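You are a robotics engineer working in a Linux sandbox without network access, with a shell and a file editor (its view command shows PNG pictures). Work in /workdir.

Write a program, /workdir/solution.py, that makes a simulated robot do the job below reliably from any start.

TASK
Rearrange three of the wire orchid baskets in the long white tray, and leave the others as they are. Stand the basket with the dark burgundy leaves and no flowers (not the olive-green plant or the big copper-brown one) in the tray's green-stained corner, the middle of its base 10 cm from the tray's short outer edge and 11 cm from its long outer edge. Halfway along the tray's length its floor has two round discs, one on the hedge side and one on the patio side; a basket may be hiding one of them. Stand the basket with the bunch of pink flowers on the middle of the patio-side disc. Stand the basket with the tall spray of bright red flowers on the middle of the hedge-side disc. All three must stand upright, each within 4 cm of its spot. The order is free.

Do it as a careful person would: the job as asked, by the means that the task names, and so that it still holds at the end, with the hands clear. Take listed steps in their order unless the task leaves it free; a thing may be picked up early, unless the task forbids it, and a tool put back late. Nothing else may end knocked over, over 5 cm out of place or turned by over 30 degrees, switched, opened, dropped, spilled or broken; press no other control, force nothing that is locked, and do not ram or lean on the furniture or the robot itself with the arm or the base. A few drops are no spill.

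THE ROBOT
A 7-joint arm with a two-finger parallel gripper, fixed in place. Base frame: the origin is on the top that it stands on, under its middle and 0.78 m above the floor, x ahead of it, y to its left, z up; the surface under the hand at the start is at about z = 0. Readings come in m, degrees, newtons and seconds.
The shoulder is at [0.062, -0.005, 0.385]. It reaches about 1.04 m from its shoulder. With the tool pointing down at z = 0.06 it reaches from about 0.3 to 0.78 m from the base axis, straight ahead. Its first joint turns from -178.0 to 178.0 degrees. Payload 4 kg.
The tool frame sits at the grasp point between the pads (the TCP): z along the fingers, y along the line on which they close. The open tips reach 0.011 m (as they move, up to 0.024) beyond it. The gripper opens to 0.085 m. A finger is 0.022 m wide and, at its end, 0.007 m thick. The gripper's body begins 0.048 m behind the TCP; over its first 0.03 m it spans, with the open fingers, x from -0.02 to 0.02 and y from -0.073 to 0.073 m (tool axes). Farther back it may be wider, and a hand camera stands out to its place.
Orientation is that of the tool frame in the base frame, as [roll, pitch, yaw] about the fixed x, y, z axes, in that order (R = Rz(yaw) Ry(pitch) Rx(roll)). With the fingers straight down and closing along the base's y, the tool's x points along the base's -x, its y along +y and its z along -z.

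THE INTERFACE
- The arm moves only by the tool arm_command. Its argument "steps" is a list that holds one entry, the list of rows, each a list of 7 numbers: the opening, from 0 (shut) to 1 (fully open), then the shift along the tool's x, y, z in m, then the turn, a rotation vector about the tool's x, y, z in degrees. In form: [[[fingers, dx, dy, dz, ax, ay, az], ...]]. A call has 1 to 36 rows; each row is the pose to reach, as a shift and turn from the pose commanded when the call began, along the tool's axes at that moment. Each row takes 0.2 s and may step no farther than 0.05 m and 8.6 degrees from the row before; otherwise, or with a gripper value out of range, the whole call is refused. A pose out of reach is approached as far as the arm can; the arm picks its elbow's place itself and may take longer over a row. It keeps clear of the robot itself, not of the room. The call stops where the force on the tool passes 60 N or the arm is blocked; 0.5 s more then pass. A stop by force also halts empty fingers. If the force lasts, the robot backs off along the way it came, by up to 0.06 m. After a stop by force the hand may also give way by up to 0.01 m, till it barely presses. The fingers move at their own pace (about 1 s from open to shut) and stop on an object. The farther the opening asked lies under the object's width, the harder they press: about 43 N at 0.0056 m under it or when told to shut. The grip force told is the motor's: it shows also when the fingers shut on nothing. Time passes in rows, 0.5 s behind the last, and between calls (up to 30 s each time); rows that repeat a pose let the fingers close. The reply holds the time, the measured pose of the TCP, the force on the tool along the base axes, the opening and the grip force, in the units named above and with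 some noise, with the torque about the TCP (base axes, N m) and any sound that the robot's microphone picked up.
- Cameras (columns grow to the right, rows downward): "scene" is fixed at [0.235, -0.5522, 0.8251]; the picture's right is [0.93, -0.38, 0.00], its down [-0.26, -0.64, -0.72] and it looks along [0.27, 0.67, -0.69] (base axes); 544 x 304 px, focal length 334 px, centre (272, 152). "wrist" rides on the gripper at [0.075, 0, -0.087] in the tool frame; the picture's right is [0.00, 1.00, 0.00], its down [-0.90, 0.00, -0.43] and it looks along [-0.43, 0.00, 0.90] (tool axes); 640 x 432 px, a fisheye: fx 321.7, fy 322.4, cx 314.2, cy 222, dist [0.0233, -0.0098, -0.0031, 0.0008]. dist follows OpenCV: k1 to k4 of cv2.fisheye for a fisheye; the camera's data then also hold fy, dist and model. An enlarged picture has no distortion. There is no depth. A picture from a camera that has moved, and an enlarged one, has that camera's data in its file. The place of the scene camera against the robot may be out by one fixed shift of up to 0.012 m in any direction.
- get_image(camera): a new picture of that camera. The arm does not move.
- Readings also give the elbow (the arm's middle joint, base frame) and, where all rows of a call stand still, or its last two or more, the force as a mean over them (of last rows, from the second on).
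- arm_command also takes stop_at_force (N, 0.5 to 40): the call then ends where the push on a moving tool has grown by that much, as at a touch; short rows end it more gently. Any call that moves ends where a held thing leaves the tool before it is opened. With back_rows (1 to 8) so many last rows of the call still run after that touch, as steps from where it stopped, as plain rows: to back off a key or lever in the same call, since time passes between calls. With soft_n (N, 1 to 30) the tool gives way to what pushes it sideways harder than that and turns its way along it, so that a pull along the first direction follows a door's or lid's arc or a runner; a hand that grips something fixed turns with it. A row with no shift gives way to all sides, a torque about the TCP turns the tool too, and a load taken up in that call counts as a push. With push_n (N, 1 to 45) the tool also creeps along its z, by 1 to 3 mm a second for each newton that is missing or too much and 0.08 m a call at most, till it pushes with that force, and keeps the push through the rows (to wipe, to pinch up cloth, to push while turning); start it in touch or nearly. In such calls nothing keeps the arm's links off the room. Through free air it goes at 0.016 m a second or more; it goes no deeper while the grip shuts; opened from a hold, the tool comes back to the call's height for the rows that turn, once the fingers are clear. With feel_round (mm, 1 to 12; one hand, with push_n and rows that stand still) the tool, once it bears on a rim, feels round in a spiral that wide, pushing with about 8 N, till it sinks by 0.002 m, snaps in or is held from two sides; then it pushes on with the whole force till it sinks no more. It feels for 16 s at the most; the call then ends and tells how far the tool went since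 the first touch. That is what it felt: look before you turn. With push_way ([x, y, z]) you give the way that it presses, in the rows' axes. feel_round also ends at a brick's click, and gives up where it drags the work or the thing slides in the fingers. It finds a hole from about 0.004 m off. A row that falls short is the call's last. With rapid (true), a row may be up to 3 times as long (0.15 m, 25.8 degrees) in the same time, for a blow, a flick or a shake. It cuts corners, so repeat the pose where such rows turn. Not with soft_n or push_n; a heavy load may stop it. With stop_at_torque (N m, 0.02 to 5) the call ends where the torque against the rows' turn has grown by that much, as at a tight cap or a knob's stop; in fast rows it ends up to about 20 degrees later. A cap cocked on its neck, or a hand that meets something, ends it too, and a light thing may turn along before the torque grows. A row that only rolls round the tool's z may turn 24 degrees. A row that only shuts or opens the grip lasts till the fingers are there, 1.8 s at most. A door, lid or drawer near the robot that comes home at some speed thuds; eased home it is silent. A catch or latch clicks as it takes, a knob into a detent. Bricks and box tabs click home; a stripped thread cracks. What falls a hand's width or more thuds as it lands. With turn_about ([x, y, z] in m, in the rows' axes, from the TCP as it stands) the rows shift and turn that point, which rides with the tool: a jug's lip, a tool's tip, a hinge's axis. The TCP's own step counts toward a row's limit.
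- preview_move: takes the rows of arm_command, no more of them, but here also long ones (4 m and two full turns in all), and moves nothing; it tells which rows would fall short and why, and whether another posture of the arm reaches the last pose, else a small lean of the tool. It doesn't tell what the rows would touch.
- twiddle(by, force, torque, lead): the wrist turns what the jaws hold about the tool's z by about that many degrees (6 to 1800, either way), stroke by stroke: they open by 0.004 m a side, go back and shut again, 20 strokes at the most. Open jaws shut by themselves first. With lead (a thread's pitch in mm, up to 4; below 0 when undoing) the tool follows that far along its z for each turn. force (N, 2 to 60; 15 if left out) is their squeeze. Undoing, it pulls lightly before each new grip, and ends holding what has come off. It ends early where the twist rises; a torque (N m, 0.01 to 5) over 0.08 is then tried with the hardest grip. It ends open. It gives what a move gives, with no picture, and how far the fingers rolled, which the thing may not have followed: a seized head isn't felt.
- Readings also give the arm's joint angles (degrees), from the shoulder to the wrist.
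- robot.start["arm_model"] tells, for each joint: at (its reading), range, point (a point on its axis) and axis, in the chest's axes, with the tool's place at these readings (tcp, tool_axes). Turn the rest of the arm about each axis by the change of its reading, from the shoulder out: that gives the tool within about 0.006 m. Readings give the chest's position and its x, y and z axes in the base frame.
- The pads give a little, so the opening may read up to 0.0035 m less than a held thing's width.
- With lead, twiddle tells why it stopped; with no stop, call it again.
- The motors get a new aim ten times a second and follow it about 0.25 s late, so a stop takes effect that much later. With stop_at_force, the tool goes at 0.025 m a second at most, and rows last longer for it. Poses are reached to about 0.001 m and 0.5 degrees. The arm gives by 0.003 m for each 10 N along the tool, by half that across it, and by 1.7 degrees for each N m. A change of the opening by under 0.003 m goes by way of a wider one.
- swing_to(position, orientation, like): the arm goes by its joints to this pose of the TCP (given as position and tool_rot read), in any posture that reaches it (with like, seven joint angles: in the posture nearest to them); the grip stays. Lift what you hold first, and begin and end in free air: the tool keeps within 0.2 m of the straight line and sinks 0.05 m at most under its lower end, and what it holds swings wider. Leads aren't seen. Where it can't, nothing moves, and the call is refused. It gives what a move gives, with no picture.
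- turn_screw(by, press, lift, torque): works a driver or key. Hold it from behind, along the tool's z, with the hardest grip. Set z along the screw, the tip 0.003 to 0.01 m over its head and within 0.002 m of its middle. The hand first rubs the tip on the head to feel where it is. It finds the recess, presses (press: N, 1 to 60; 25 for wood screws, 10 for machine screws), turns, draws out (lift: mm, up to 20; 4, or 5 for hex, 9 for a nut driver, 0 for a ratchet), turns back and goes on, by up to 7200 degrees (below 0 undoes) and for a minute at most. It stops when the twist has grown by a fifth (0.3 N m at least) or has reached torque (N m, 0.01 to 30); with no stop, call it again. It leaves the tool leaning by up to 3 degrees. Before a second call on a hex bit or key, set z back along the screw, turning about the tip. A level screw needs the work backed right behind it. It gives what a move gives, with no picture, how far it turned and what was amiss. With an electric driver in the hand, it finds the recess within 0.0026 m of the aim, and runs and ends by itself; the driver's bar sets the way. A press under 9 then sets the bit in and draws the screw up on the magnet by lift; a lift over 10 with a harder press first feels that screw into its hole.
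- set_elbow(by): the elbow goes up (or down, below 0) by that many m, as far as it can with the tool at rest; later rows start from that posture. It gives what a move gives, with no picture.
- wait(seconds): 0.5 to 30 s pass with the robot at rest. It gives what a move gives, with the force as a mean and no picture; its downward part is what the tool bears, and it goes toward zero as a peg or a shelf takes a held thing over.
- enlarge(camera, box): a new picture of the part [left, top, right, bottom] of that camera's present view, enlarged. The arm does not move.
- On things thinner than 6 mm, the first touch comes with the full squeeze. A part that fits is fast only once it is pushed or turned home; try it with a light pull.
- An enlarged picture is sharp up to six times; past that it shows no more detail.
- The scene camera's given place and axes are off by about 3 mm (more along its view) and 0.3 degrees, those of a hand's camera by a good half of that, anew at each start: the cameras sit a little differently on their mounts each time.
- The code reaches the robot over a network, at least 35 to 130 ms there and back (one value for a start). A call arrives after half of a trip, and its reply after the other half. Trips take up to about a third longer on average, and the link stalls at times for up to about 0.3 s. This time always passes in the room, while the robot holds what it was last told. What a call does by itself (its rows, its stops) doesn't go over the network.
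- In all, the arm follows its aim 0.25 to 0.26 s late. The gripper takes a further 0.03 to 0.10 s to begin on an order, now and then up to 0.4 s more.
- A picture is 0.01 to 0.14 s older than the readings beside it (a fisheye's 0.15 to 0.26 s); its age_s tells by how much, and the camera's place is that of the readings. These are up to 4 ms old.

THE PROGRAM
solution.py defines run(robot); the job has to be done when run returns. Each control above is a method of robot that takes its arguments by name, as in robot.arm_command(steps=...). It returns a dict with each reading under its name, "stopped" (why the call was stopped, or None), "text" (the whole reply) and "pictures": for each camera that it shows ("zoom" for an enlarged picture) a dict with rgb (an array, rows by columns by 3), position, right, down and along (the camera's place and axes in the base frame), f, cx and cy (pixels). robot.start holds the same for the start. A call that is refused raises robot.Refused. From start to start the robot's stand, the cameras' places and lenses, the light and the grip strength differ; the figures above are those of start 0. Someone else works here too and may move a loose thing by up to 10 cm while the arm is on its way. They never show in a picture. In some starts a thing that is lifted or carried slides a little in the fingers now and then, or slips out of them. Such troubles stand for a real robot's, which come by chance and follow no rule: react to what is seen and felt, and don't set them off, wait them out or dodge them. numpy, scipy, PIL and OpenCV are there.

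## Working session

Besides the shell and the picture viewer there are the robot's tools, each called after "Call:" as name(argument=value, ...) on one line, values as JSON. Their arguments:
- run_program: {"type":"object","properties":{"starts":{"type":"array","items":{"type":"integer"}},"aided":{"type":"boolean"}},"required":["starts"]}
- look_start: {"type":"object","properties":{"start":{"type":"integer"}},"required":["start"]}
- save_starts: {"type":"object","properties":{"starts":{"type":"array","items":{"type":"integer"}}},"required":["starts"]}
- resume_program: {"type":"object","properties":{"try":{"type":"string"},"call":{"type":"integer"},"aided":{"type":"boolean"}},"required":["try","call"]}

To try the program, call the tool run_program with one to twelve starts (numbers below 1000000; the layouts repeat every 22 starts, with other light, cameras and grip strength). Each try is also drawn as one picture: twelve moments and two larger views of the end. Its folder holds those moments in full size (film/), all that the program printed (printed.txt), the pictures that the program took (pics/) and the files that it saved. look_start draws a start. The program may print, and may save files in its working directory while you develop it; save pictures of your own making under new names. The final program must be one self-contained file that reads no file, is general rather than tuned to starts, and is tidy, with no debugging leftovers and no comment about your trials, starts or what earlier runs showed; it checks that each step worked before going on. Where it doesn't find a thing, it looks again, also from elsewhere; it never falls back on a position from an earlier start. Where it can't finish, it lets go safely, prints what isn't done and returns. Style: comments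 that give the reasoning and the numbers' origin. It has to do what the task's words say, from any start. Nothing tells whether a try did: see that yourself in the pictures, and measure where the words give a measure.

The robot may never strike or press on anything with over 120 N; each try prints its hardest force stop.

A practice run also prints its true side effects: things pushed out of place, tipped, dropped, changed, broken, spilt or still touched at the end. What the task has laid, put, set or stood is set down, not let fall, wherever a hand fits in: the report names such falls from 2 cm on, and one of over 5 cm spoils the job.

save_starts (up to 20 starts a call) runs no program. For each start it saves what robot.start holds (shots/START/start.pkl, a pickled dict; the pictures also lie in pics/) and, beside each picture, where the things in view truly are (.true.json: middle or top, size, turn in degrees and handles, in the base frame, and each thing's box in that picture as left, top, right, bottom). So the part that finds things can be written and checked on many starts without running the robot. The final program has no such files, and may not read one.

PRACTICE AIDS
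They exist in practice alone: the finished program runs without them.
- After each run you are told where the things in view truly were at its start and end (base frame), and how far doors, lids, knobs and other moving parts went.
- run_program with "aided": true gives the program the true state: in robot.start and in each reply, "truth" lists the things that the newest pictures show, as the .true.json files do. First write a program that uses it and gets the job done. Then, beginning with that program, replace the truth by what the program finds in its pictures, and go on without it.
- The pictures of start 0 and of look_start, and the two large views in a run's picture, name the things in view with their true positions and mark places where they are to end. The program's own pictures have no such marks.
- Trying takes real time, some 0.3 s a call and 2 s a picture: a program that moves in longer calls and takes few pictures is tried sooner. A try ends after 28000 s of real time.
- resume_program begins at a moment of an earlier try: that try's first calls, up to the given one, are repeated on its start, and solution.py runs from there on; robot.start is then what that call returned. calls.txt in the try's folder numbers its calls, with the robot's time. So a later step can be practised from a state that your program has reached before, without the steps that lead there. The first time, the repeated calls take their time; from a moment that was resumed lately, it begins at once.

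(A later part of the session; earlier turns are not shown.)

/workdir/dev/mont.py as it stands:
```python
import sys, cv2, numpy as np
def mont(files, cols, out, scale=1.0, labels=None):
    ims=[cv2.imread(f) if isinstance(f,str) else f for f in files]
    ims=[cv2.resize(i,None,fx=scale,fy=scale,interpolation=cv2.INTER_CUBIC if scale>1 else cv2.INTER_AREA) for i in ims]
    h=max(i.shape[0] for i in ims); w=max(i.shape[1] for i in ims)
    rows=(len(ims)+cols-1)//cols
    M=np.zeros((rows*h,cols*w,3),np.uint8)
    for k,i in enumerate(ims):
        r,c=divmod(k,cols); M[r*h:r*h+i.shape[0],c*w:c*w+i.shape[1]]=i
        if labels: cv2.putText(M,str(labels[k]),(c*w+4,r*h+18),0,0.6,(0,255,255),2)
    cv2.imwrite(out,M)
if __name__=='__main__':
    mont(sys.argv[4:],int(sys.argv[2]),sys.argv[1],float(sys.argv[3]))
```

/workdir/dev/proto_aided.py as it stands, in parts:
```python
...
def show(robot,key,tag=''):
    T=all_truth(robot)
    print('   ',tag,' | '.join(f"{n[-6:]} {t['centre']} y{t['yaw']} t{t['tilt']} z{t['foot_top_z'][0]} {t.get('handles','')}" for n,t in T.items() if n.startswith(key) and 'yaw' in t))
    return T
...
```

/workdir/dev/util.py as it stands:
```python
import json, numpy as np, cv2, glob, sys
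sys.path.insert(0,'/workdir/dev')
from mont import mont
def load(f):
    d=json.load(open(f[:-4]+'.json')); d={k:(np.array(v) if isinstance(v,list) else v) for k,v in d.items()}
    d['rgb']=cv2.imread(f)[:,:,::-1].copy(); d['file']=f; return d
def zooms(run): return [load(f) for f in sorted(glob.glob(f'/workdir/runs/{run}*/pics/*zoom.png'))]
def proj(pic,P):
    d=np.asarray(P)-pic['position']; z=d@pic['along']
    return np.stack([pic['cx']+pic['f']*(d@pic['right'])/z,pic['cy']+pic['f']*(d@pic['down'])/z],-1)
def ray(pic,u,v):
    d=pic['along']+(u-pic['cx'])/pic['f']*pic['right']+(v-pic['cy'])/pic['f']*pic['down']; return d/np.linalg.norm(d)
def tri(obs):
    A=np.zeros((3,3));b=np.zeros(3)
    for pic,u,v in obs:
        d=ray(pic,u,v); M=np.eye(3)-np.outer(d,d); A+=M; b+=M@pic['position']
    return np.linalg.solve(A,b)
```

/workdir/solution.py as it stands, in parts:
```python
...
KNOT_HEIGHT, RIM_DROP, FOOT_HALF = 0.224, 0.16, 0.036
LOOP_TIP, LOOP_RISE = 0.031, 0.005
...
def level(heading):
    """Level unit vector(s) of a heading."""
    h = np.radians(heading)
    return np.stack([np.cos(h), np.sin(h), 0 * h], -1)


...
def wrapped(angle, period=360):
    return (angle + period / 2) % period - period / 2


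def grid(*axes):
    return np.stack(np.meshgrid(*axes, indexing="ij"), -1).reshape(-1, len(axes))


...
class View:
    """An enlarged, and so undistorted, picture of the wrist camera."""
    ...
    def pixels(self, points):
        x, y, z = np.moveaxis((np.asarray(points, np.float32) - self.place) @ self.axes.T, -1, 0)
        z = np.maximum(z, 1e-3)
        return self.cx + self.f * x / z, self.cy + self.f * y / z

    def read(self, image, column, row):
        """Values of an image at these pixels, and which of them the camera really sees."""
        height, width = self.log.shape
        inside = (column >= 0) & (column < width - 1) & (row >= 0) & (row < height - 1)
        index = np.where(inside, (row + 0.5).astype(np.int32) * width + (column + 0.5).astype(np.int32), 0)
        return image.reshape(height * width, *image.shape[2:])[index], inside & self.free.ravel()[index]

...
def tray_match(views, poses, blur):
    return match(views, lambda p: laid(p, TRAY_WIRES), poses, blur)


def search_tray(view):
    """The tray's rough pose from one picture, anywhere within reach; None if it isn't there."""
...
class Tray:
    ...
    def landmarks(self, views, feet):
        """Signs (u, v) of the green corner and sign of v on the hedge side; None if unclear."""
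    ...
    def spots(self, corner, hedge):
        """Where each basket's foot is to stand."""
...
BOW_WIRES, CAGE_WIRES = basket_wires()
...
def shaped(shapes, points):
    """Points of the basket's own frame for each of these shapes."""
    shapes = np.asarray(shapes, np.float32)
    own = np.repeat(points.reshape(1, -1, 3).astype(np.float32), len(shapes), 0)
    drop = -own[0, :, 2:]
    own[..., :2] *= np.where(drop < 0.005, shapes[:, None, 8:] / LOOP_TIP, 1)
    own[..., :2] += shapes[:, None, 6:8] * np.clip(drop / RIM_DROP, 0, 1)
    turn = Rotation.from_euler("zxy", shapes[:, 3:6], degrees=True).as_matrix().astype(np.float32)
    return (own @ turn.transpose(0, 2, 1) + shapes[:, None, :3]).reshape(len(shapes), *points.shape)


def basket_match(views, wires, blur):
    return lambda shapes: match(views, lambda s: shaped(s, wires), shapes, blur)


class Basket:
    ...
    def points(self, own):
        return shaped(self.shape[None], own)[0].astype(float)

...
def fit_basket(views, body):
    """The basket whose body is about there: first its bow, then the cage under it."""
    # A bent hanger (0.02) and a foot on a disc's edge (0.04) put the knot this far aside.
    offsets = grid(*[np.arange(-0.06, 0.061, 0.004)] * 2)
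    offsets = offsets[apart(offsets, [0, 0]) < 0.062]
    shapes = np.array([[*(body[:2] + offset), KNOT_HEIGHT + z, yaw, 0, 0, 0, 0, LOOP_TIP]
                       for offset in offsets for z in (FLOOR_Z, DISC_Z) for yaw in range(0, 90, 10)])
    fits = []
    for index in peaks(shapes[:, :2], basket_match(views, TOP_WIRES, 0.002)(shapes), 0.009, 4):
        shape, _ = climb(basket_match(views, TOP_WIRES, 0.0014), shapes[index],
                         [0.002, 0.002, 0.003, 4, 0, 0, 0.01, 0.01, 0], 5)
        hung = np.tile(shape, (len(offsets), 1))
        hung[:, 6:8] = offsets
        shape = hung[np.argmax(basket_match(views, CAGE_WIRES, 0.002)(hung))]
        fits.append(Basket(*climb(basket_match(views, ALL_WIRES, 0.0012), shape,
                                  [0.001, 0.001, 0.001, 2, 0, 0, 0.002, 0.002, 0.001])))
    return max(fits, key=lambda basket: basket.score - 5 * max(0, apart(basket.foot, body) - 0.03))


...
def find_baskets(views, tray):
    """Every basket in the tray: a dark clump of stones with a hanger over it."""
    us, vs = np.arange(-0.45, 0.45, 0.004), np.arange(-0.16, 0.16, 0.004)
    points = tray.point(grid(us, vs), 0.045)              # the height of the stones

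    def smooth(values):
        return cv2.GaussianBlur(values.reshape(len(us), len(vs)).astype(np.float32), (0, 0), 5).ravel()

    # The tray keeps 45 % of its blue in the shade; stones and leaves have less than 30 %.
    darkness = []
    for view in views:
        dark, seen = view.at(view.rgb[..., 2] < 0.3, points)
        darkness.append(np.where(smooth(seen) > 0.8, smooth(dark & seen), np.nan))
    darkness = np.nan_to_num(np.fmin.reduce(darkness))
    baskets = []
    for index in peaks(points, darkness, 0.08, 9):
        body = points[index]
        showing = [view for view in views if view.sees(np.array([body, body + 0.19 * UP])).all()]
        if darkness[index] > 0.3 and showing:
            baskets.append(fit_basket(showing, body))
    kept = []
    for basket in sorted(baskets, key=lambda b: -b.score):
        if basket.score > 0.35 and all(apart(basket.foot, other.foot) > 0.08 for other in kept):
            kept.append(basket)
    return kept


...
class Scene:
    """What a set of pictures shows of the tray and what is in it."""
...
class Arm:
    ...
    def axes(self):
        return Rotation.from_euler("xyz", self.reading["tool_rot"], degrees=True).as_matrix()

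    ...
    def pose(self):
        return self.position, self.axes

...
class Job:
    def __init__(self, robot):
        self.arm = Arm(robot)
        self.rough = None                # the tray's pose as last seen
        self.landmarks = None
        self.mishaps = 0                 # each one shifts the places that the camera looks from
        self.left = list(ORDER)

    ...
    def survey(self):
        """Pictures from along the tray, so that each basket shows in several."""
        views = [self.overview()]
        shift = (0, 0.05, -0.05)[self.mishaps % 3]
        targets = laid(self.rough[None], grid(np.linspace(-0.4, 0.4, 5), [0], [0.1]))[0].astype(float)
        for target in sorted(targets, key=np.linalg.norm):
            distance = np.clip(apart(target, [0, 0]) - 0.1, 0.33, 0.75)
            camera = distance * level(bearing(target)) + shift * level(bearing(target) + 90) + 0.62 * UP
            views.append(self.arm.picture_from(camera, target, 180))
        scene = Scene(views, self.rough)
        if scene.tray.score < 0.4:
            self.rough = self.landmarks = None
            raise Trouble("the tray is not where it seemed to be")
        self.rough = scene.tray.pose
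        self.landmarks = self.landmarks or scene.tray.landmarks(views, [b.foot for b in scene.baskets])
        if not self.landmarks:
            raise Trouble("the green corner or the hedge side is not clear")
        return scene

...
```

```bash
cd /workdir/dev && cat > t_scene.py <<'E'
import json,time,sys,glob
sys.path.insert(0,'/workdir')
from util import load
from solution import *
np.set_printoptions(suppress=True,linewidth=200)
runs=sorted(glob.glob('/workdir/runs/01[12]_*'))[int(sys.argv[1])::int(sys.argv[2])]
for run in runs:
    files=sorted(glob.glob(f'{run}/pics/*zoom.png'))
    c=np.array([(0.736,0.121),(0.666,0.05),(0.701,0.085)][int(run.split('start')[1])%3])
    uv=lambda p:'(%.0f,%.0f)'%((p[:2]-c)@level(45.)[:2]*1000,(p[:2]-c)@level(135.)[:2]*1000)
    t=time.time(); V=[View(load(f),0.085) for f in files[:5]]; rough=search_tray(V[0]); t1=time.time()-t
    print(run[-7:],'rough',uv(rough),'%.1f %.2f %.1fs'%(rough[2],tray_match(V[:1],rough[None],0.002)[0],t1))
    for views in (V,[View(load(f),0.085) for f in files[-4:]]):
        t=time.time(); S=Scene(views,rough); lm=S.tray.landmarks(views,[b.foot for b in S.baskets])
        print('   tray',uv(S.tray.pose),'%.2f'%S.tray.score,lm,[uv(p) for p in S.tray.spots(*lm).values()] if lm else '',len(S.baskets),' '.join(n[:3]+uv(b.foot)+'%.2f'%b.score for n,b in S.named.items()),{k:len(v) for k,v in S.flowers.items()},'%.1fs'%(time.time()-t))
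E
(OMP_NUM_THREADS=1 python3 t_scene.py 0 2 > o1.txt 2>&1 &  OMP_NUM_THREADS=1 python3 t_scene.py 1 2 > o2.txt 2>&1; wait); cat o1.txt o2.txt
```

```text
_start2 rough (2,2) 45.4 0.55 8.3s
   tray (2,3) 0.54 (array([-1,  1]), -1) ['(-408,91)', '(-16,81)', '(-17,-83)'] 7 red(110,-115)0.59 cop(413,101)0.57 bur(-14,81)0.50 oli(224,-34)0.49 pin(188,90)0.49 {'pink': 486, 'red': 178} 19.4s
   tray (2,2) 0.53 None  6 bur(-408,87)0.68 cop(411,99)0.65 red(-19,-86)0.62 oli(225,-36)0.56 pin(-10,80)0.56 {'pink': 443, 'red': 340} 11.9s
_start4 rough (4,-2) 44.9 0.53 8.1s
   tray (1,0) 0.53 (array([-1,  1]), -1) ['(-409,89)', '(-17,78)', '(-19,-86)'] 6 cop(412,97)0.64 red(112,-121)0.63 bur(-15,79)0.56 oli(224,-38)0.53 pin(191,87)0.46 {'pink': 545, 'red': 165} 15.0s
   tray (4,-0) 0.53 None  6 bur(-409,85)0.70 cop(414,98)0.66 red(-37,-96)0.59 pin(-10,77)0.54 oli(225,-36)0.54 {'pink': 479, 'red': 298} 10.9s
_start6 rough (-1,-2) 44.9 0.55 8.9s
   tray (-2,-1) 0.55 (array([-1,  1]), -1) ['(-412,88)', '(-20,77)', '(-23,-87)'] 6 red(106,-122)0.64 cop(405,95)0.64 oli(220,-40)0.55 bur(-20,76)0.55 pin(185,86)0.50 {'pink': 543, 'red': 181} 15.2s
   tray (-3,-1) 0.52 None  6 bur(-412,84)0.67 cop(403,96)0.63 red(-39,-93)0.59 pin(-14,77)0.58 oli(220,-39)0.53 {'pink': 436, 'red': 271} 12.5s
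start10 rough (2,-1) 45.1 0.51 8.0s
   tray (2,-1) 0.51 (array([-1,  1]), -1) ['(-408,88)', '(-16,77)', '(-19,-86)'] 7 cop(411,97)0.65 red(110,-120)0.61 bur(-18,79)0.55 oli(224,-38)0.53 pin(190,88)0.48 {'pink': 464, 'red': 122} 14.5s
   tray (1,0) 0.52 None  6 bur(-411,88)0.70 cop(412,98)0.66 red(-18,-91)0.59 oli(224,-36)0.55 pin(11,75)0.55 {'pink': 470, 'red': 309} 13.6s
start12 rough (-3,2) 44.7 0.53 9.7s
   tray (-4,2) 0.51 (array([-1,  1]), -1) ['(-414,93)', '(-22,80)', '(-24,-84)'] 6 red(105,-120)0.64 cop(407,100)0.60 oli(218,-36)0.53 bur(-20,80)0.52 pin(187,89)0.49 {'pink': 508, 'red': 162} 26.5s
   tray (-4,2) 0.51 None  6 bur(-412,89)0.68 cop(407,99)0.61 red(-29,-85)0.58 oli(219,-36)0.56 pin(-20,81)0.54 {'pink': 403, 'red': 259} 16.7s
_start8 rough (2,-3) 45.0 0.55 12.0s
   tray (2,-2) 0.51 (array([-1,  1]), -1) ['(-408,87)', '(-16,76)', '(-18,-88)'] 6 red(110,-121)0.63 cop(413,95)0.63 bur(-16,77)0.55 oli(225,-39)0.53 pin(190,86)0.51 {'pink': 527, 'red': 182} 25.1s
   tray (-1,-2) 0.52 None  6 cop(410,95)0.66 bur(-411,84)0.66 red(-20,-90)0.63 oli(226,-40)0.57 pin(-14,78)0.55 {'pink': 475, 'red': 333} 14.5s
_start3 rough (-2,-0) 45.2 0.55 10.4s
   tray (0,-1) 0.47 (array([-1,  1]), -1) ['(-410,89)', '(-18,77)', '(-23,-85)'] 6 red(107,-121)0.64 cop(409,97)0.59 bur(-17,78)0.56 oli(221,-37)0.52 pin(187,87)0.50 {'pink': 336, 'red': 109} 16.4s
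   tray (-2,-1) 0.50 None  6 bur(-412,83)0.68 cop(409,97)0.64 red(-32,-90)0.59 pin(-16,78)0.55 oli(221,-38)0.55 {'pink': 397, 'red': 259} 14.0s
_start5 rough (5,-1) 44.7 0.47 8.0s
   tray (4,0) 0.50 (array([-1,  1]), -1) ['(-406,89)', '(-14,78)', '(-16,-85)'] 7 cop(412,97)0.60 red(112,-116)0.58 bur(-11,79)0.51 oli(226,-35)0.49 pin(191,88)0.48 {'pink': 494, 'red': 166} 17.8s
   tray (0,-1) 0.48 None  6 bur(-413,84)0.68 cop(421,97)0.64 red(-29,-92)0.60 pin(-13,78)0.57 oli(228,-38)0.55 {'pink': 457, 'red': 311} 12.5s
_start7 rough (1,-2) 44.7 0.50 6.9s
   tray (0,0) 0.51 (array([-1,  1]), -1) ['(-409,90)', '(-17,78)', '(-20,-85)'] 6 red(112,-121)0.62 cop(408,97)0.58 bur(-15,78)0.55 oli(225,-37)0.53 pin(191,88)0.45 {'pink': 554, 'red': 216} 15.3s
   tray (0,-0) 0.52 None  6 bur(-409,85)0.70 red(-25,-89)0.62 pin(-15,77)0.54 cop(461,118)0.50 oli(221,-36)0.48 {'pink': 484, 'red': 366} 11.8s
start11 rough (1,-2) 44.8 0.54 9.9s
   tray (1,-1) 0.51 (array([-1,  1]), -1) ['(-409,89)', '(-17,77)', '(-20,-86)'] 7 red(111,-122)0.63 cop(411,96)0.60 oli(225,-39)0.52 bur(-15,77)0.51 pin(190,87)0.50 {'pink': 525, 'red': 154} 22.2s
   tray (-0,-0) 0.49 None  6 bur(-410,89)0.68 cop(407,97)0.63 red(-30,-93)0.60 pin(-11,76)0.56 oli(224,-38)0.53 {'pink': 439, 'red': 287} 15.9s
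start13 rough (3,-2) 45.2 0.53 11.5s
   tray (1,-1) 0.55 (array([-1,  1]), -1) ['(-409,88)', '(-17,77)', '(-20,-87)'] 6 red(110,-120)0.64 cop(406,96)0.63 bur(-18,80)0.54 oli(223,-37)0.53 pin(189,87)0.49 {'pink': 369, 'red': 114} 21.3s
   tray (0,0) 0.53 None  5 bur(-411,83)0.70 cop(404,99)0.65 red(-18,-90)0.62 pin(-12,77)0.54 oli(223,-36)0.53 {'pink': 484, 'red': 335} 17.9s
_start9 rough (-2,-2) 44.8 0.52 13.9s
   tray (-2,-1) 0.50 (array([-1,  1]), -1) ['(-412,89)', '(-20,77)', '(-22,-87)'] 6 cop(411,95)0.62 red(107,-123)0.62 oli(221,-40)0.51 bur(-18,77)0.51 pin(190,86)0.47 {'pink': 488, 'red': 125} 19.2s
   tray (-3,-1) 0.51 None  6 bur(-412,85)0.64 cop(415,97)0.60 red(-17,-88)0.54 oli(223,-40)0.54 pin(-14,77)0.50 {'pink': 377, 'red': 228} 12.2s
```

```bash
cd /workdir/dev && cat > t_prof.py <<'E'
import json,time,sys,glob,cProfile,pstats
sys.path.insert(0,'/workdir')
from util import load
import solution
from solution import *
np.set_printoptions(suppress=True,linewidth=200)
fb=solution.fit_basket
def spy(views,body):
    b=fb(views,body); print('  body',uv(body),'foot',uv(b.foot),'z%.0f'%(b.knot[2]*1000),'n',len(views),'s %.2f bow %.2f cage %.2f'%(b.score,basket_match(views,BOW_WIRES,0.0012)(b.shape[None])[0],basket_match(views,CAGE_WIRES,0.0012)(b.shape[None])[0]),'shear %.0f'%(1000*np.hypot(*b.shape[6:8]))); return b
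solution.fit_basket=spy
for run in ('011_start2','011_start7'):
    run='/workdir/runs/'+run
    files=sorted(glob.glob(f'{run}/pics/*zoom.png'))
    c=np.array([(0.736,0.121),(0.666,0.05),(0.701,0.085)][int(run.split('start')[1])%3])
    uv=lambda p:'(%.0f,%.0f)'%((p[:2]-c)@level(45.)[:2]*1000,(p[:2]-c)@level(135.)[:2]*1000)
    pr=cProfile.Profile(); pr.enable()
    V=[View(load(f),0.085) for f in files[:5]]; S=Scene(V,np.r_[c,45]); pr.disable(); print()
    S=Scene([View(load(f),0.085) for f in files[-4:]],np.r_[c,45]); print()
pstats.Stats(pr).sort_stats('tottime').print_stats(9)
E
python3 t_prof.py | cut -c1-150
```

```text
  body (109,-149) foot (111,-115) z234 n 4 s 0.59 bow 0.63 cage 0.56 shear 21
  body (428,88) foot (412,101) z230 n 3 s 0.57 bow 0.67 cage 0.51 shear 14
  body (228,-28) foot (224,-34) z232 n 4 s 0.49 bow 0.44 cage 0.51 shear 17
  body (-20,95) foot (-14,81) z247 n 3 s 0.50 bow 0.67 cage 0.40 shear 3
  body (184,107) foot (188,90) z231 n 3 s 0.49 bow 0.55 cage 0.45 shear 7
  body (-448,149) foot (-424,168) z225 n 1 s 0.36 bow 0.50 cage 0.28 shear 19
  body (-448,-51) foot (-458,-37) z229 n 1 s 0.38 bow 0.40 cage 0.35 shear 47
  body (-379,-95) foot (-394,-106) z238 n 1 s 0.22 bow 0.25 cage 0.18 shear 30
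  body (116,-69) foot (110,-115) z236 n 4 s 0.59 bow 0.61 cage 0.57 shear 20

  body (416,89) foot (411,99) z228 n 2 s 0.65 bow 0.78 cage 0.58 shear 14
  body (-12,-98) foot (-19,-86) z237 n 3 s 0.61 bow 0.65 cage 0.59 shear 24
  body (228,-23) foot (225,-36) z229 n 3 s 0.56 bow 0.56 cage 0.55 shear 18
  body (-416,110) foot (-408,87) z226 n 1 s 0.68 bow 0.90 cage 0.55 shear 2
  body (-0,94) foot (-10,80) z237 n 3 s 0.56 bow 0.59 cage 0.53 shear 7
  body (-448,-50) foot (-458,-36) z229 n 1 s 0.36 bow 0.40 cage 0.34 shear 47
  body (-380,-94) foot (-396,-115) z230 n 1 s 0.20 bow 0.24 cage 0.18 shear 63

  body (110,-132) foot (112,-121) z225 n 4 s 0.62 bow 0.64 cage 0.61 shear 22
  body (411,88) foot (409,97) z228 n 3 s 0.58 bow 0.63 cage 0.55 shear 13
  body (223,-32) foot (225,-37) z225 n 4 s 0.53 bow 0.47 cage 0.56 shear 16
  body (187,104) foot (191,88) z225 n 3 s 0.45 bow 0.49 cage 0.43 shear 10
  body (-449,148) foot (-424,168) z226 n 1 s 0.36 bow 0.51 cage 0.28 shear 19
  body (-1,92) foot (-15,78) z231 n 4 s 0.54 bow 0.67 cage 0.47 shear 1
  body (-450,-52) foot (-459,-50) z241 n 1 s 0.33 bow 0.34 cage 0.32 shear 54
  body (-382,-96) foot (-396,-102) z240 n 1 s 0.21 bow 0.26 cage 0.18 shear 29

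  body (410,84) foot (402,95) z237 n 2 s 0.42 bow 0.52 cage 0.37 shear 7
  body (-22,-100) foot (-25,-89) z234 n 2 s 0.62 bow 0.61 cage 0.62 shear 22
  body (222,-28) foot (221,-36) z230 n 3 s 0.48 bow 0.44 cage 0.52 shear 17
  body (-450,132) foot (-409,85) z227 n 1 s 0.70 bow 0.89 cage 0.58 shear 4
  body (-10,88) foot (-16,77) z234 n 2 s 0.54 bow 0.61 cage 0.49 shear 8
  body (-386,84) foot (-409,85) z227 n 1 s 0.69 bow 0.89 cage 0.58 shear 4
  body (-450,-52) foot (-457,-38) z227 n 1 s 0.36 bow 0.38 cage 0.33 shear 49
  body (446,156) foot (461,118) z239 n 1 s 0.49 bow 0.56 cage 0.45 shear 33
  body (-378,-88) foot (-359,-89) z237 n 1 s 0.18 bow 0.24 cage 0.14 shear 48

         128022 function calls (127990 primitive calls) in 22.987 seconds

   Ordered by: internal time
   List reduced from 216 to 9 due to restriction <9>

   ncalls  tottime  percall  cumtime  percall filename:lineno(function)
     1717   15.480    0.009   15.638    0.009 /workdir/solution.py:152(pixels)
      608    3.206    0.005    3.321    0.005 /workdir/solution.py:355(shaped)
      495    0.818    0.002   21.084    0.043 /workdir/solution.py:191(match)
     1717    0.783    0.000    0.860    0.001 /workdir/solution.py:157(read)
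     5331    0.536    0.000    0.536    0.000 {method 'reduce' of 'numpy.ufunc' objects}
        8    0.379    0.047   21.175    2.647 /workdir/solution.py:388(fit_basket)
        5    0.193    0.039    0.242    0.048 /workdir/solution.py:138(_hand)
       87    0.156    0.002    0.156    0.002 {GaussianBlur}
     1627    0.154    0.000    0.363    0.000 /workdir/solution.py:174(lines)
```

```bash
cd /workdir && python3 - <<'E'
s=open('solution.py').read()
s=s.replace("""        x, y, z = np.moveaxis((np.asarray(points, np.float32) - self.place) @ self.axes.T, -1, 0)
        z = np.maximum(z, 1e-3)
""","""        seen_from = self.axes @ np.asarray(points, np.float32).reshape(-1, 3).T - (self.axes @ self.place)[:, None]
        x, y, z = seen_from.reshape(3, *points.shape[:-1])
        z = np.maximum(z, 1e-3)
""")
s=s.replace("""    shapes = np.asarray(shapes, np.float32)
    own = np.repeat(points.reshape(1, -1, 3).astype(np.float32), len(shapes), 0)
    drop = -own[0, :, 2:]
    own[..., :2] *= np.where(drop < 0.005, shapes[:, None, 8:] / LOOP_TIP, 1)
    own[..., :2] += shapes[:, None, 6:8] * np.clip(drop / RIM_DROP, 0, 1)
    turn = Rotation.from_euler("zxy", shapes[:, 3:6], degrees=True).as_matrix().astype(np.float32)
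    return (own @ turn.transpose(0, 2, 1) + shapes[:, None, :3]).reshape(len(shapes), *points.shape)
""","""    x, y, z = points.reshape(-1, 3).T
    in_bow, hang = z > -0.005, np.clip(-z / RIM_DROP, 0, 1)
    turn = Rotation.from_euler("zxy", shapes[:, 3:6], degrees=True).as_matrix()
    # Each point is a sum of the basket's axes, the loops' extra reach, the bend and the knot.
    terms = np.concatenate([turn, turn[..., :2] * (shapes[:, 8, None, None] / LOOP_TIP - 1),
                            turn[..., :2] @ shapes[:, 6:8, None], shapes[:, :3, None]], 2)
    weights = np.c_[x, y, z, x * in_bow, y * in_bow, hang, np.ones(len(z))]
    placed = weights.astype(np.float32) @ terms.transpose(0, 2, 1).astype(np.float32)
    return placed.reshape(len(shapes), *points.shape)
""")
s=s.replace("""    shapes = np.array([[*(body[:2] + offset), KNOT_HEIGHT + z, yaw, 0, 0, 0, 0, LOOP_TIP]
                       for offset in offsets for z in (FLOOR_Z, DISC_Z) for yaw in range(0, 90, 10)])
""","""    upright = grid(KNOT_HEIGHT + np.array([FLOOR_Z, DISC_Z]), range(0, 90, 10), [0], [0], [0], [0], [LOOP_TIP])
    shapes = np.c_[np.repeat(body[:2] + offsets, len(upright), 0), np.tile(upright, (len(offsets), 1))]
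""")
s=s.replace("if darkness[index] > 0.3 and showing:","if darkness[index] > 0.3 and len(showing) > 1:")
s=s.replace("self.rough = self.landmarks = None","self.rough = None")
open('solution.py','w').write(s)
E
cp solution.py dev/main.py; cd dev; python3 t_prof.py | tail -14| cut -c1-150
cat > trace.py <<'E'

# ---- development trace (appended by dev/build.sh)
import time as _time, pickle as _pickle
_T={}; _LOG=[]
def _log(*a): open('out.txt','a').write(' '.join(map(str,a))+'\n')
def _f(v,k=1000): return '('+','.join('%.0f'%(x*k) for x in v)+')'
def _near(b):
    T=[t for n,t in _T.items() if n.endswith('basket') and 'handles' in t]
    if not T: return ''
    t=min(T,key=lambda t:np.linalg.norm(np.array(t['handles'][0])-b.knot))
    return ' | true %s dK%s dyaw%.0f tilt%d low%.0f c%s'%(t['name'][:4],_f(b.knot-t['handles'][0]),wrapped(b.yaw-t['yaw'],90),t['tilt'],1000*t['foot_top_z'][0],_f(t['centre'][:2]))
def _b(b): return 'foot%s K%s yaw%.0f lean%.1f low%.0f bend%.0f tip%.1f s%.2f'%(_f(b.foot[:2]),_f(b.knot),b.yaw,b.lean,1000*b.lowest,1000*np.hypot(*b.shape[6:8]),1000*b.shape[8],b.score)+_near(b)
class _Robot:
    def __init__(s,r): s._r=r; s.start=r.start; s.Refused=r.Refused; s.n=0
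    def __getattr__(s,k):
        def call(**kw):
            r=getattr(s._r,k)(**kw); s.n+=1
            for t in r.get('truth',[]): _T[t['name']]=t
            if k=='enlarge': _LOG.append(dict(n=s.n,T={k:v for k,v in _T.items() if 'basket' in k})); _pickle.dump(_LOG,open('log.pkl','wb'))
            elif k=='preview_move': _log('  #%d preview'%s.n,r.get('would fall short'))
            else: _log('  #%d %s t%s p%s F%s w%s gf%s q%s %s'%(s.n,k[:4],r['clock'],_f(r['position']),r['ft_force'],r['width'],r['gripper_force'],_f(r['joint angles'],1),(r['stopped'] or '')[:70]))
            return r
        return call
def _wrap(owner,name,show):
    f=owner[name] if isinstance(owner,dict) else getattr(owner,name)
    def g(*a,**k):
        t=_time.process_time()
        try: r=f(*a,**k)
        except Trouble as e: _log('TROUBLE in',name,e); raise
        _log(name,show(r,*a),'[%.1fs]'%(_time.process_time()-t)); return r
    if isinstance(owner,dict): owner[name]=g
    else: setattr(owner,name,g)
_G=globals()
_wrap(_G,'fit_basket',lambda r,v,body:'n%d body%s '%(len(v),_f(body[:2]))+_b(r))
_wrap(_G,'fit_lean',lambda r,*a:_b(r))
_wrap(_G,'search_tray',lambda r,*a:r)
_wrap(Job,'survey',lambda r,j:'tray%s %.1f s%.2f n%d '%(_f(r.tray.pose[:2]),r.tray.pose[2],r.tray.score,len(r.baskets))+' '.join(n+_f(b.foot[:2]) for n,b in r.named.items())+' spots '+' '.join(_f(p[:2]) for p in r.tray.spots(*j.landmarks).values())+str({k:len(v) for k,v in r.flowers.items()}))
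_wrap(Job,'confirm',lambda r,*a:_b(r))
_wrap(Job,'watch',lambda r,j,e:'slide%.0f '%(1000*(e.knot[2]-r.knot[2]))+_b(r))
_wrap(Job,'pick_up',lambda r,j,b,g:'heading%.0f tilt%d opp%d w%.1f'%(g.heading,g.tilt,g.opposite,1000*g.width))
_wrap(Job,'carry',lambda r,*a:'')
_wrap(Job,'inspect',lambda r,*a:'')
_wrap(Plan,'room_for_hand',lambda r,p,t:'heading%.0f tilt%d opp%d gap%.0f'%(p.grasp.heading,p.grasp.tilt,p.grasp.opposite,1000*r))
_wrap(Plan,'find_way',lambda r,p,*a:'gap%.0f len%d'%(1000*r,len(p.way)))
_run=run
def run(robot): _run(_Robot(robot))
E
cat > build.sh <<'E'
#!/bin/sh
cd /workdir; cat dev/main.py dev/trace.py "$@" > solution.py
E
chmod +x build.sh; ./build.sh
```

```text
   List reduced from 216 to 9 due to restriction <9>

   ncalls  tottime  percall  cumtime  percall filename:lineno(function)
     1496    0.878    0.001    0.902    0.001 /workdir/solution.py:152(pixels)
      380    0.559    0.001    0.625    0.002 /workdir/solution.py:356(shaped)
      318    0.516    0.002    2.921    0.009 /workdir/solution.py:192(match)
     1496    0.510    0.000    0.554    0.000 /workdir/solution.py:158(read)
     4221    0.477    0.000    0.477    0.000 {method 'reduce' of 'numpy.ufunc' objects}
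        5    0.215    0.043    0.266    0.053 /workdir/solution.py:138(_hand)
       75    0.135    0.002    0.135    0.002 {GaussianBlur}
        5    0.125    0.025    0.125    0.025 {imread}
     1411    0.122    0.000    0.284    0.000 /workdir/solution.py:175(lines)
```

Call:
run_program(starts=[14], aided=true)

```text
start 14: the program ran to its end; ended at 956 s after 667 calls; force stops 0; side effects: none; picture: runs/016_start14/film.png
truly, at the start (base frame, m): burgundy orchid basket middle [0.633, 0.128, 0.143], turned -102.0 degrees; green tray corner top [0.35, -0.145, 0.005], turned -135.0 degrees; red velvet basket middle [0.86, 0.076, 0.134], turned -127.0 degrees; middle back tray disc top [0.748, 0.01, 0.014], turned -135.0 degrees; rose skirt basket middle [0.771, 0.279, 0.134], turned -132.0 degrees; middle front tray disc top [0.633, 0.128, 0.014], turned -135.0 degrees; dalmatian label middle [0.638, 0.157, 0.163], turned to -0.1 degrees (shut -35.0, open 50.0); burgundy orchid middle [0.614, 0.146, 0.103], turned -102.0 degrees; plant tray middle [0.701, 0.085, 0.028], turned -135.0 degrees; lava crumb middle [0.407, -0.189, 0.008], turned 75.0 degrees; red velvet label middle [0.865, 0.042, 0.15], turned to -0.1 degrees (shut -35.0, open 50.0); long orchid leaf middle [0.297, -0.356, 0.253], turned to -0.0 degrees (shut -60.0, open 70.0); rose skirt label middle [0.765, 0.255, 0.15], turned to -0.0 degrees (shut -35.0, open 50.0); long orchid leaf middle [0.281, -0.358, 0.219], turned to -0.0 degrees (shut -60.0, open 70.0); long orchid leaf middle [0.25, -0.362, 0.223], turned to 0.0 degrees (shut -60.0, open 70.0); long orchid leaf middle [0.218, -0.344, 0.269], turned to -0.0 degrees (shut -60.0, open 70.0)
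truly, at the end (base frame, m): burgundy orchid basket middle [0.345, -0.149, 0.134], turned -141.0 degrees; green tray corner top [0.35, -0.145, 0.005], turned -135.0 degrees; red velvet basket middle [0.76, 0.013, 0.143], turned -169.0 degrees; rose skirt basket middle [0.622, 0.12, 0.143], turned -64.0 degrees; middle front tray disc top [0.633, 0.128, 0.014], turned -135.0 degrees; red velvet label middle [0.751, -0.012, 0.157], turned to -9.0 degrees (shut -35.0, open 50.0); rose skirt label middle [0.633, 0.111, 0.157], turned to -7.5 degrees (shut -35.0, open 50.0); red velvet orchid middle [0.769, 0.023, 0.158], turned -169.0 degrees; golden fan label middle [0.87, 0.217, 0.15], turned to -0.7 degrees (shut -35.0, open 50.0); plant tray middle [0.701, 0.085, 0.028], turned -135.0 degrees; rose skirt orchid middle [0.597, 0.119, 0.085], turned -64.0 degrees; lava stone middle [0.867, 0.189, 0.049], turned 154.0 degrees; lava stone middle [0.892, 0.176, 0.049], turned 81.0 degrees; lava stone middle [0.845, 0.213, 0.048], turned 2.0 degrees; golden fan basket middle [0.882, 0.216, 0.134], turned -121.0 degrees; lava stone middle [0.907, 0.201, 0.05], turned -60.0 degrees
truly, parts that move: dalmatian label turns from -35 (shut) to 50 (open) degrees: -0.1 at the start, -3.1 to -0.1 on the way, -2.2 at the end; red velvet label turns from -35 (shut) to 50 (open) degrees: -0.1 at the start, -9 to -0.1 on the way, -9 at the end; long orchid leaf turns from -60 (shut) to 70 (open) degrees: -0 at the start, -0 to -0 on the way, -0 at the end; rose skirt label turns from -35 (shut) to 50 (open) degrees: -0 at the start, -7.5 to -0 on the way, -7.5 at the end; long orchid leaf turns from -60 (shut) to 70 (open) degrees: -0 at the start, -0 to -0 on the way, -0 at the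 end; long orchid leaf turns from -60 (shut) to 70 (open) degrees: 0 at the start, 0 to 0 on the way, 0 at the end; long orchid leaf turns from -60 (shut) to 70 (open) degrees: -0 at the start, -0 to -0 on the way, -0 at the end; long orchid leaf turns from -60 (shut) to 70 (open) degrees: -0 at the start, -0 to -0 on the way, -0 at the end
Looking again: nothing takes the basket's weight.
Looking again: the basket slipped out of the pinch.
Looking again: nothing takes the basket's weight.
The burgundy basket stands upright, 10 mm from its spot.
Looking again: nothing takes the basket's weight.
The burgundy basket stands upright, 9 mm from its spot.
The pink basket stands upright, 12 mm from its spot.
Looking again: the basket slipped out of the pinch.
The burgundy basket stands upright, 9 mm from its spot.
The pink basket stands upright, 12 mm from its spot.
Looking again: nothing takes the basket's weight.
The burgundy basket stands upright, 10 mm from its spot.
The pink basket stands upright, 13 mm from its spot.
Looking again: nothing takes the basket's weight.
The burgundy basket stands upright, 10 mm from its spot.
The pink basket stands upright, 14 mm from its spot.
Looking again: nothing takes the basket's weight.
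Not done, or not confirmed: the red basket
```

```bash
cd /workdir; grep -v "^  #" runs/016_start14/out.txt | head -70 | cut -c1-210
```

```text
search_tray [ 0.70078355  0.08424657 45.26475021] [4.8s]
fit_basket n3 body(890,57) foot(862,77) K(875,57,231) yaw54 lean0.0 low7 bend24 tip30.5 s0.60 | true red  dK(-0,-1,3) dyaw1 tilt0 low4 c(860,76) [0.8s]
fit_basket n3 body(935,436) foot(924,443) K(935,438,229) yaw56 lean0.0 low5 bend12 tip31.5 s0.60 | true rose dK(167,165,1) dyaw8 tilt0 low4 c(771,279) [0.8s]
fit_basket n4 body(881,224) foot(885,215) K(878,231,230) yaw59 lean0.0 low6 bend17 tip28.8 s0.51 | true rose dK(110,-42,2) dyaw11 tilt0 low4 c(771,279) [0.8s]
fit_basket n4 body(633,122) foot(634,127) K(633,127,239) yaw78 lean0.0 low15 bend1 tip29.5 s0.53 | true burg dK(0,-1,2) dyaw0 tilt0 low13 c(633,128) [0.9s]
fit_basket n3 body(293,-144) foot(286,-153) K(335,-189,246) yaw1 lean0.0 low22 bend61 tip31.9 s0.21 | true burg dK(-298,-317,9) dyaw13 tilt0 low13 c(633,128) [0.7s]
fit_basket n4 body(754,278) foot(772,278) K(768,273,229) yaw48 lean0.0 low5 bend6 tip28.2 s0.49 | true rose dK(0,-0,1) dyaw0 tilt0 low4 c(771,279) [0.8s]
fit_basket n2 body(421,-271) foot(402,-269) K(379,-234,241) yaw-1 lean0.0 low17 bend42 tip29.8 s0.28 | true burg dK(-254,-362,4) dyaw11 tilt0 low13 c(633,128) [0.5s]
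fit_basket n4 body(831,111) foot(860,77) K(872,57,234) yaw53 lean0.0 low10 bend23 tip30.1 s0.61 | true red  dK(-3,-1,6) dyaw0 tilt0 low4 c(860,76) [0.8s]
survey tray(702,84) 45.0 s0.58 n5 red(860,77) copper(924,443) burgundy(634,127) olive(885,215) pink(772,278) spots (348,-142) (634,126) (748,9){'pink': 583, 'red': 131} [12.7s]
fit_basket n3 body(634,127) foot(634,128) K(632,127,239) yaw79 lean0.0 low15 bend2 tip31.4 s0.54 | true burg dK(-1,-1,2) dyaw1 tilt0 low13 c(633,128) [0.9s]
fit_lean foot(634,128) K(632,127,239) yaw79 lean0.0 low15 bend2 tip31.4 s0.54 | true burg dK(-1,-1,2) dyaw1 tilt0 low13 c(633,128) [0.1s]
inspect  [1.5s]
room_for_hand heading79 tilt10 opp0 gap30 [0.0s]
room_for_hand heading304 tilt10 opp1 gap30 [0.0s]
room_for_hand heading394 tilt10 opp1 gap30 [0.0s]
find_way gap30 len40 [0.0s]
confirm foot(636,126) K(633,127,237) yaw78 lean0.0 low13 bend3 tip31.4 s0.53 | true burg dK(0,-1,-0) dyaw-0 tilt0 low13 c(633,128) [0.3s]
confirm foot(634,126) K(633,128,237) yaw79 lean0.0 low13 bend1 tip31.4 s0.58 | true burg dK(0,-0,-0) dyaw1 tilt0 low13 c(633,128) [0.2s]
pick_up heading394 tilt10 opp1 w64.7 [0.5s]
watch slide-3 foot(627,118) K(634,127,255) yaw79 lean2.7 low29 bend1 tip31.4 s0.60 | true burg dK(1,-0,3) dyaw1 tilt0 low29 c(633,127) [0.5s]
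watch slide9 foot(591,78) K(597,93,245) yaw72 lean3.8 low18 bend1 tip31.4 s0.62 | true burg dK(-1,-2,-3) dyaw4 tilt0 low24 c(598,95) [0.4s]
watch slide4 foot(551,52) K(554,61,249) yaw68 lean2.0 low24 bend1 tip31.4 s0.61 | true burg dK(-3,-3,-8) dyaw5 tilt0 low33 c(557,65) [0.4s]
watch slide1 foot(509,9) K(506,15,251) yaw63 lean1.4 low26 bend1 tip31.4 s0.61 | true burg dK(-4,-3,-9) dyaw5 tilt0 low37 c(510,18) [0.4s]
carry  [1.7s]
fit_basket n3 body(885,52) foot(865,77) K(877,58,228) yaw53 lean0.0 low4 bend23 tip30.0 s0.61 | true red  dK(2,-0,-0) dyaw0 tilt0 low4 c(860,76) [0.5s]
fit_basket n3 body(938,440) foot(926,447) K(937,441,227) yaw57 lean0.0 low3 bend12 tip32.1 s0.57 | true gold dK(60,208,-1) dyaw-2 tilt0 low4 c(880,216) [0.4s]
fit_basket n4 body(881,219) foot(887,216) K(879,232,229) yaw59 lean0.0 low5 bend18 tip29.3 s0.50 | true gold dK(2,-1,1) dyaw-0 tilt0 low4 c(880,216) [0.5s]
fit_basket n3 body(294,-144) foot(293,-161) K(334,-190,246) yaw-1 lean0.0 low22 bend50 tip32.7 s0.18 | true burg dK(-177,-207,18) dyaw35 tilt0 low4 c(511,17) [0.5s]
fit_basket n4 body(520,9) foot(511,16) K(511,17,227) yaw55 lean0.0 low3 bend1 tip30.6 s0.54 | true burg dK(0,-0,-1) dyaw1 tilt0 low4 c(511,17) [0.5s]
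fit_basket n4 body(754,278) foot(772,278) K(769,273,229) yaw48 lean0.0 low5 bend6 tip29.5 s0.51 | true rose dK(1,0,1) dyaw-0 tilt0 low4 c(771,279) [0.7s]
fit_basket n2 body(421,-271) foot(401,-269) K(378,-234,241) yaw-1 lean0.0 low17 bend42 tip31.0 s0.28 | true burg dK(-133,-251,13) dyaw35 tilt0 low4 c(511,17) [0.5s]
fit_basket n4 body(834,114) foot(864,77) K(872,58,235) yaw53 lean0.0 low11 bend21 tip29.2 s0.58 | true red  dK(-3,0,7) dyaw-0 tilt0 low4 c(860,76) [0.6s]
survey tray(702,85) 45.1 s0.58 n5 red(865,77) copper(926,447) burgundy(511,16) pink(772,278) olive(887,216) spots (349,-142) (632,129) (748,9){'pink': 523, 'red': 112} [5.7s]
fit_basket n3 body(511,16) foot(511,17) K(511,16,229) yaw55 lean0.0 low5 bend1 tip30.4 s0.57 | true burg dK(0,-1,1) dyaw1 tilt0 low4 c(511,17) [0.8s]
fit_lean foot(511,17) K(511,16,229) yaw55 lean0.0 low5 bend1 tip30.4 s0.57 | true burg dK(0,-1,1) dyaw1 tilt0 low4 c(511,17) [0.1s]
inspect  [1.4s]
room_for_hand heading55 tilt10 opp0 gap30 [0.0s]
room_for_hand heading370 tilt10 opp1 gap30 [0.0s]
find_way gap30 len23 [0.0s]
confirm foot(512,16) K(511,16,226) yaw55 lean0.0 low2 bend1 tip30.4 s0.56 | true burg dK(-0,-1,-2) dyaw1 tilt0 low4 c(511,17) [0.3s]
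confirm foot(510,15) K(511,16,227) yaw55 lean0.0 low3 bend1 tip30.4 s0.60 | true burg dK(0,-1,-1) dyaw1 tilt0 low4 c(511,17) [0.3s]
pick_up heading370 tilt10 opp1 w62.9 [0.5s]
watch slide2 foot(508,10) K(510,13,248) yaw56 lean0.6 low24 bend1 tip30.4 s0.70 | true burg dK(-2,-1,-2) dyaw1 tilt0 low27 c(512,14) [0.3s]
watch slide4 foot(456,-28) K(469,-22,247) yaw53 lean3.3 low21 bend1 tip30.4 s0.65 | true burg dK(-3,-2,-6) dyaw1 tilt0 low29 c(472,-21) [0.4s]
watch slide-1 foot(440,-65) K(439,-62,255) yaw51 lean0.9 low30 bend1 tip30.4 s0.67 | true burg dK(-4,-2,-4) dyaw1 tilt0 low35 c(442,-61) [0.5s]
watch slide2 foot(381,-109) K(381,-104,248) yaw47 lean1.4 low23 bend1 tip30.4 s0.65 | true burg dK(-3,-2,-4) dyaw4 tilt0 low28 c(384,-102) [0.3s]
watch slide2 foot(348,-144) K(347,-136,251) yaw45 lean2.0 low25 bend1 tip30.4 s0.62 | true burg dK(-5,-2,-5) dyaw3 tilt1 low33 c(353,-135) [0.4s]
TROUBLE in carry nothing takes the basket's weight
fit_basket n3 body(892,49) foot(865,77) K(876,58,230) yaw54 lean0.0 low6 bend22 tip30.7 s0.62 | true red  dK(1,0,2) dyaw1 tilt0 low4 c(860,76) [0.9s]
fit_basket n3 body(936,440) foot(922,441) K(934,438,230) yaw56 lean0.0 low6 bend13 tip31.3 s0.57 | true gold dK(57,205,2) dyaw-3 tilt0 low4 c(880,216) [0.8s]
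fit_basket n4 body(889,222) foot(884,214) K(879,231,231) yaw58 lean0.0 low7 bend18 tip28.7 s0.51 | true gold dK(2,-2,3) dyaw-1 tilt0 low4 c(880,216) [0.9s]
fit_basket n2 body(304,-156) foot(345,-151) K(344,-151,226) yaw39 lean0.0 low2 bend1 tip31.2 s0.60 | true burg dK(-1,-2,-2) dyaw-0 tilt0 low4 c(345,-149) [0.6s]
fit_basket n2 body(381,-131) foot(345,-151) K(344,-151,226) yaw39 lean0.0 low2 bend1 tip31.1 s0.60 | true burg dK(-1,-2,-2) dyaw-0 tilt0 low4 c(345,-149) [0.6s]
fit_basket n4 body(761,298) foot(771,278) K(769,272,230) yaw48 lean0.0 low6 bend6 tip29.2 s0.49 | true rose dK(1,-1,2) dyaw0 tilt0 low4 c(771,279) [0.8s]
fit_basket n4 body(838,108) foot(862,78) K(874,58,232) yaw53 lean0.0 low8 bend23 tip30.8 s0.62 | true red  dK(-1,0,4) dyaw0 tilt0 low4 c(860,76) [0.9s]
fit_basket n2 body(421,-272) foot(404,-267) K(387,-220,228) yaw-1 lean0.0 low4 bend50 tip29.1 s0.32 | true burg dK(42,-71,0) dyaw-40 tilt0 low4 c(345,-149) [0.6s]
survey tray(701,84) 45.2 s0.63 n5 red(862,78) burgundy(345,-151) copper(922,441) olive(884,214) pink(771,278) spots (348,-143) (633,127) (748,9){'pink': 570, 'red': 105} [7.9s]
fit_basket n3 body(771,278) foot(772,278) K(769,271,228) yaw48 lean0.0 low4 bend8 tip30.0 s0.52 | true rose dK(1,-2,-0) dyaw0 tilt0 low4 c(771,279) [0.7s]
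fit_lean foot(772,278) K(769,271,228) yaw48 lean0.0 low4 bend8 tip30.0 s0.52 | true rose dK(1,-2,-0) dyaw0 tilt0 low4 c(771,279) [0.0s]
inspect  [1.2s]
room_for_hand heading48 tilt15 opp0 gap30 [0.0s]
room_for_hand heading318 tilt35 opp0 gap30 [0.0s]
room_for_hand heading363 tilt15 opp1 gap30 [0.0s]
find_way gap17 len21 [0.0s]
confirm foot(771,276) K(766,272,222) yaw48 lean0.0 low-2 bend7 tip30.0 s0.51 | true rose dK(-2,-1,-6) dyaw0 tilt0 low4 c(771,279) [0.2s]
confirm foot(766,275) K(767,272,229) yaw49 lean0.0 low5 bend4 tip30.0 s0.57 | true rose dK(-1,-1,1) dyaw1 tilt0 low4 c(771,279) [0.2s]
pick_up heading363 tilt15 opp1 w61.9 [0.4s]
watch slide1 foot(764,276) K(766,273,250) yaw49 lean0.1 low26 bend4 tip30.0 s0.64 | true rose dK(-1,-1,0) dyaw1 tilt0 low27 c(770,280) [0.3s]
TROUBLE in carry the basket slipped out of the pinch
```

```bash
cd /workdir; grep -B14 -A6 -m2 "TROUBLE" runs/016_start14/out.txt | cut -c1-210
```

```text
watch slide4 foot(456,-28) K(469,-22,247) yaw53 lean3.3 low21 bend1 tip30.4 s0.65 | true burg dK(-3,-2,-6) dyaw1 tilt0 low29 c(472,-21) [0.4s]
  #88 arm_ t136.7 p(444,-59,256) F[0.3, -0.8, -3.3] w0.0644 gf40.2 q(-14,17,-4,119,-3,35,18) 
watch slide-1 foot(440,-65) K(439,-62,255) yaw51 lean0.9 low30 bend1 tip30.4 s0.67 | true burg dK(-4,-2,-4) dyaw1 tilt0 low35 c(442,-61) [0.5s]
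  #90 arm_ t139.0 p(386,-101,252) F[0.1, 0.5, -3.9] w0.0644 gf39.8 q(-24,12,-3,128,-7,31,28) 
watch slide2 foot(381,-109) K(381,-104,248) yaw47 lean1.4 low23 bend1 tip30.4 s0.65 | true burg dK(-3,-2,-4) dyaw4 tilt0 low28 c(384,-102) [0.3s]
  #92 arm_ t140.8 p(355,-134,256) F[-0.4, 0.5, -2.8] w0.0644 gf39.2 q(-31,10,-2,130,-9,32,37) 
watch slide2 foot(348,-144) K(347,-136,251) yaw45 lean2.0 low25 bend1 tip30.4 s0.62 | true burg dK(-5,-2,-5) dyaw3 tilt1 low33 c(353,-135) [0.4s]
  #94 wait t142.8 p(355,-133,256) F[0.3, 0.7, -5.2] w0.0644 gf39.7 q(-31,10,-2,130,-9,32,36) 
  #95 arm_ t145.1 p(356,-132,237) F[-0.2, 0.3, -2.7] w0.0644 gf40.0 q(-31,12,-2,132,-10,27,38) stopped in row 8: the force on the tool changed by as much as was aske
  #96 wait t146.7 p(356,-132,237) F[1.0, 0.0, -2.5] w0.0644 gf39.7 q(-31,12,-2,132,-10,27,38) 
  #97 arm_ t147.7 p(356,-132,237) F[-0.5, -0.2, -2.6] w0.0644 gf39.4 q(-31,12,-2,132,-10,27,38) stopped in row 2: the force on the tool changed by as much as was aske
  #98 wait t149.3 p(356,-132,237) F[-0.3, -0.2, -2.9] w0.0644 gf39.8 q(-31,12,-2,132,-10,27,38) 
  #99 arm_ t150.3 p(356,-132,237) F[-0.2, -1.5, -3.8] w0.0644 gf39.1 q(-31,12,-2,132,-10,27,38) stopped in row 2: the force on the tool changed by as much as was aske
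  #100 wait t151.9 p(356,-132,237) F[0.9, 0.3, -3.3] w0.0644 gf40.3 q(-31,12,-2,132,-10,27,38) 
TROUBLE in carry nothing takes the basket's weight
  #101 wait t153.5 p(356,-132,237) F[0.3, -0.4, -4.0] w0.0644 gf39.8 q(-31,12,-2,132,-10,27,38) 
  #102 arm_ t154.5 p(356,-132,237) F[0.3, -0.4, -3.7] w0.0644 gf39.4 q(-31,12,-2,132,-10,27,37) stopped in row 2: the force on the tool changed by as much as was aske
  #103 wait t156.1 p(356,-132,237) F[-0.6, 0.0, -3.1] w0.0644 gf38.9 q(-31,12,-2,132,-10,27,38) 
  #104 arm_ t157.1 p(356,-133,237) F[0.7, 0.1, -3.0] w0.0644 gf40.1 q(-31,12,-2,132,-10,27,37) stopped in row 2: the force on the tool changed by as much as was aske
  #105 wait t158.7 p(356,-132,237) F[-0.1, -0.2, -3.0] w0.0644 gf39.8 q(-31,12,-2,132,-10,27,38) 
  #106 arm_ t159.7 p(356,-133,237) F[0.6, -0.8, -2.7] w0.0644 gf39.3 q(-31,12,-2,132,-10,27,38) stopped in row 2: the force on the tool changed by as much as was aske
--
  #131 preview None
  #132 arm_ t196.0 p(746,270,380) F[0.5, -0.5, 0.0] w0.085 gf0.1 q(21,58,-14,20,18,88,-23) 
  #133 arm_ t197.5 p(746,270,380) F[-0.6, 0.9, 0.5] w0.085 gf0.0 q(21,58,-14,21,18,88,-23) 
  #134 arm_ t198.6 p(745,270,310) F[0.3, -0.5, 0.2] w0.085 gf0.0 q(20,56,-14,37,18,74,-26) 
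confirm foot(771,276) K(766,272,222) yaw48 lean0.0 low-2 bend7 tip30.0 s0.51 | true rose dK(-2,-1,-6) dyaw0 tilt0 low4 c(771,279) [0.2s]
  #136 arm_ t203.1 p(770,272,223) F[0.5, -1.1, 0.4] w0.085 gf0.1 q(19,64,-13,37,18,67,-26) 
confirm foot(766,275) K(767,272,229) yaw49 lean0.0 low5 bend4 tip30.0 s0.57 | true rose dK(-1,-1,1) dyaw1 tilt0 low4 c(771,279) [0.2s]
  #138 wait t205.0 p(770,272,224) F[-0.1, 0.4, -0.9] w0.085 gf0.0 q(19,64,-13,37,18,67,-26) 
  #139 arm_ t206.9 p(770,271,224) F[-0.1, -0.1, 0.4] w0.0593 gf40.2 q(19,63,-13,37,18,66,-26) 
pick_up heading363 tilt15 opp1 w61.9 [0.4s]
  #140 arm_ t208.0 p(769,273,247) F[-0.4, -0.2, -3.6] w0.0593 gf40.3 q(20,63,-13,34,18,71,-25) 
watch slide1 foot(764,276) K(766,273,250) yaw49 lean0.1 low26 bend4 tip30.0 s0.64 | true rose dK(-1,-1,0) dyaw1 tilt0 low27 c(770,280) [0.3s]
  #142 wait t210.0 p(769,272,247) F[-0.1, -0.4, -3.2] w0.0593 gf40.4 q(20,63,-13,34,18,71,-25) 
  #143 arm_ t212.1 p(739,231,264) F[1.0, 0.7, 12.1] w0.0233 gf30.4 q(14,53,-16,53,19,60,-27) 
TROUBLE in carry the basket slipped out of the pinch
  #144 wait t213.7 p(739,231,265) F[0.3, 0.5, 13.6] w0.0226 gf40.6 q(15,53,-15,52,20,61,-27) 
  #145 arm_ t216.9 p(738,230,268) F[0.0, -0.6, 0.0] w0.084 gf0.0 q(15,53,-15,53,19,61,-27) 
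  #146 arm_ t218.5 p(712,229,336) F[-0.4, -0.5, -0.1] w0.084 gf0.1 q(15,47,-16,51,18,69,-26) 
  #147 arm_ t219.5 p(712,227,380) F[-0.6, 1.4, -0.5] w0.084 gf0.1 q(16,46,-15,44,17,76,-24) 
  #148 arm_ t220.3 p(712,227,380) F[-0.4, -0.6, -0.2] w0.084 gf0.3 q(16,46,-15,44,17,76,-24) 
  #149 arm_ t221.6 p(711,228,448) F[0.6, -0.5, 0.2] w0.084 gf0.0 q(18,48,-15,28,17,90,-21) 
```

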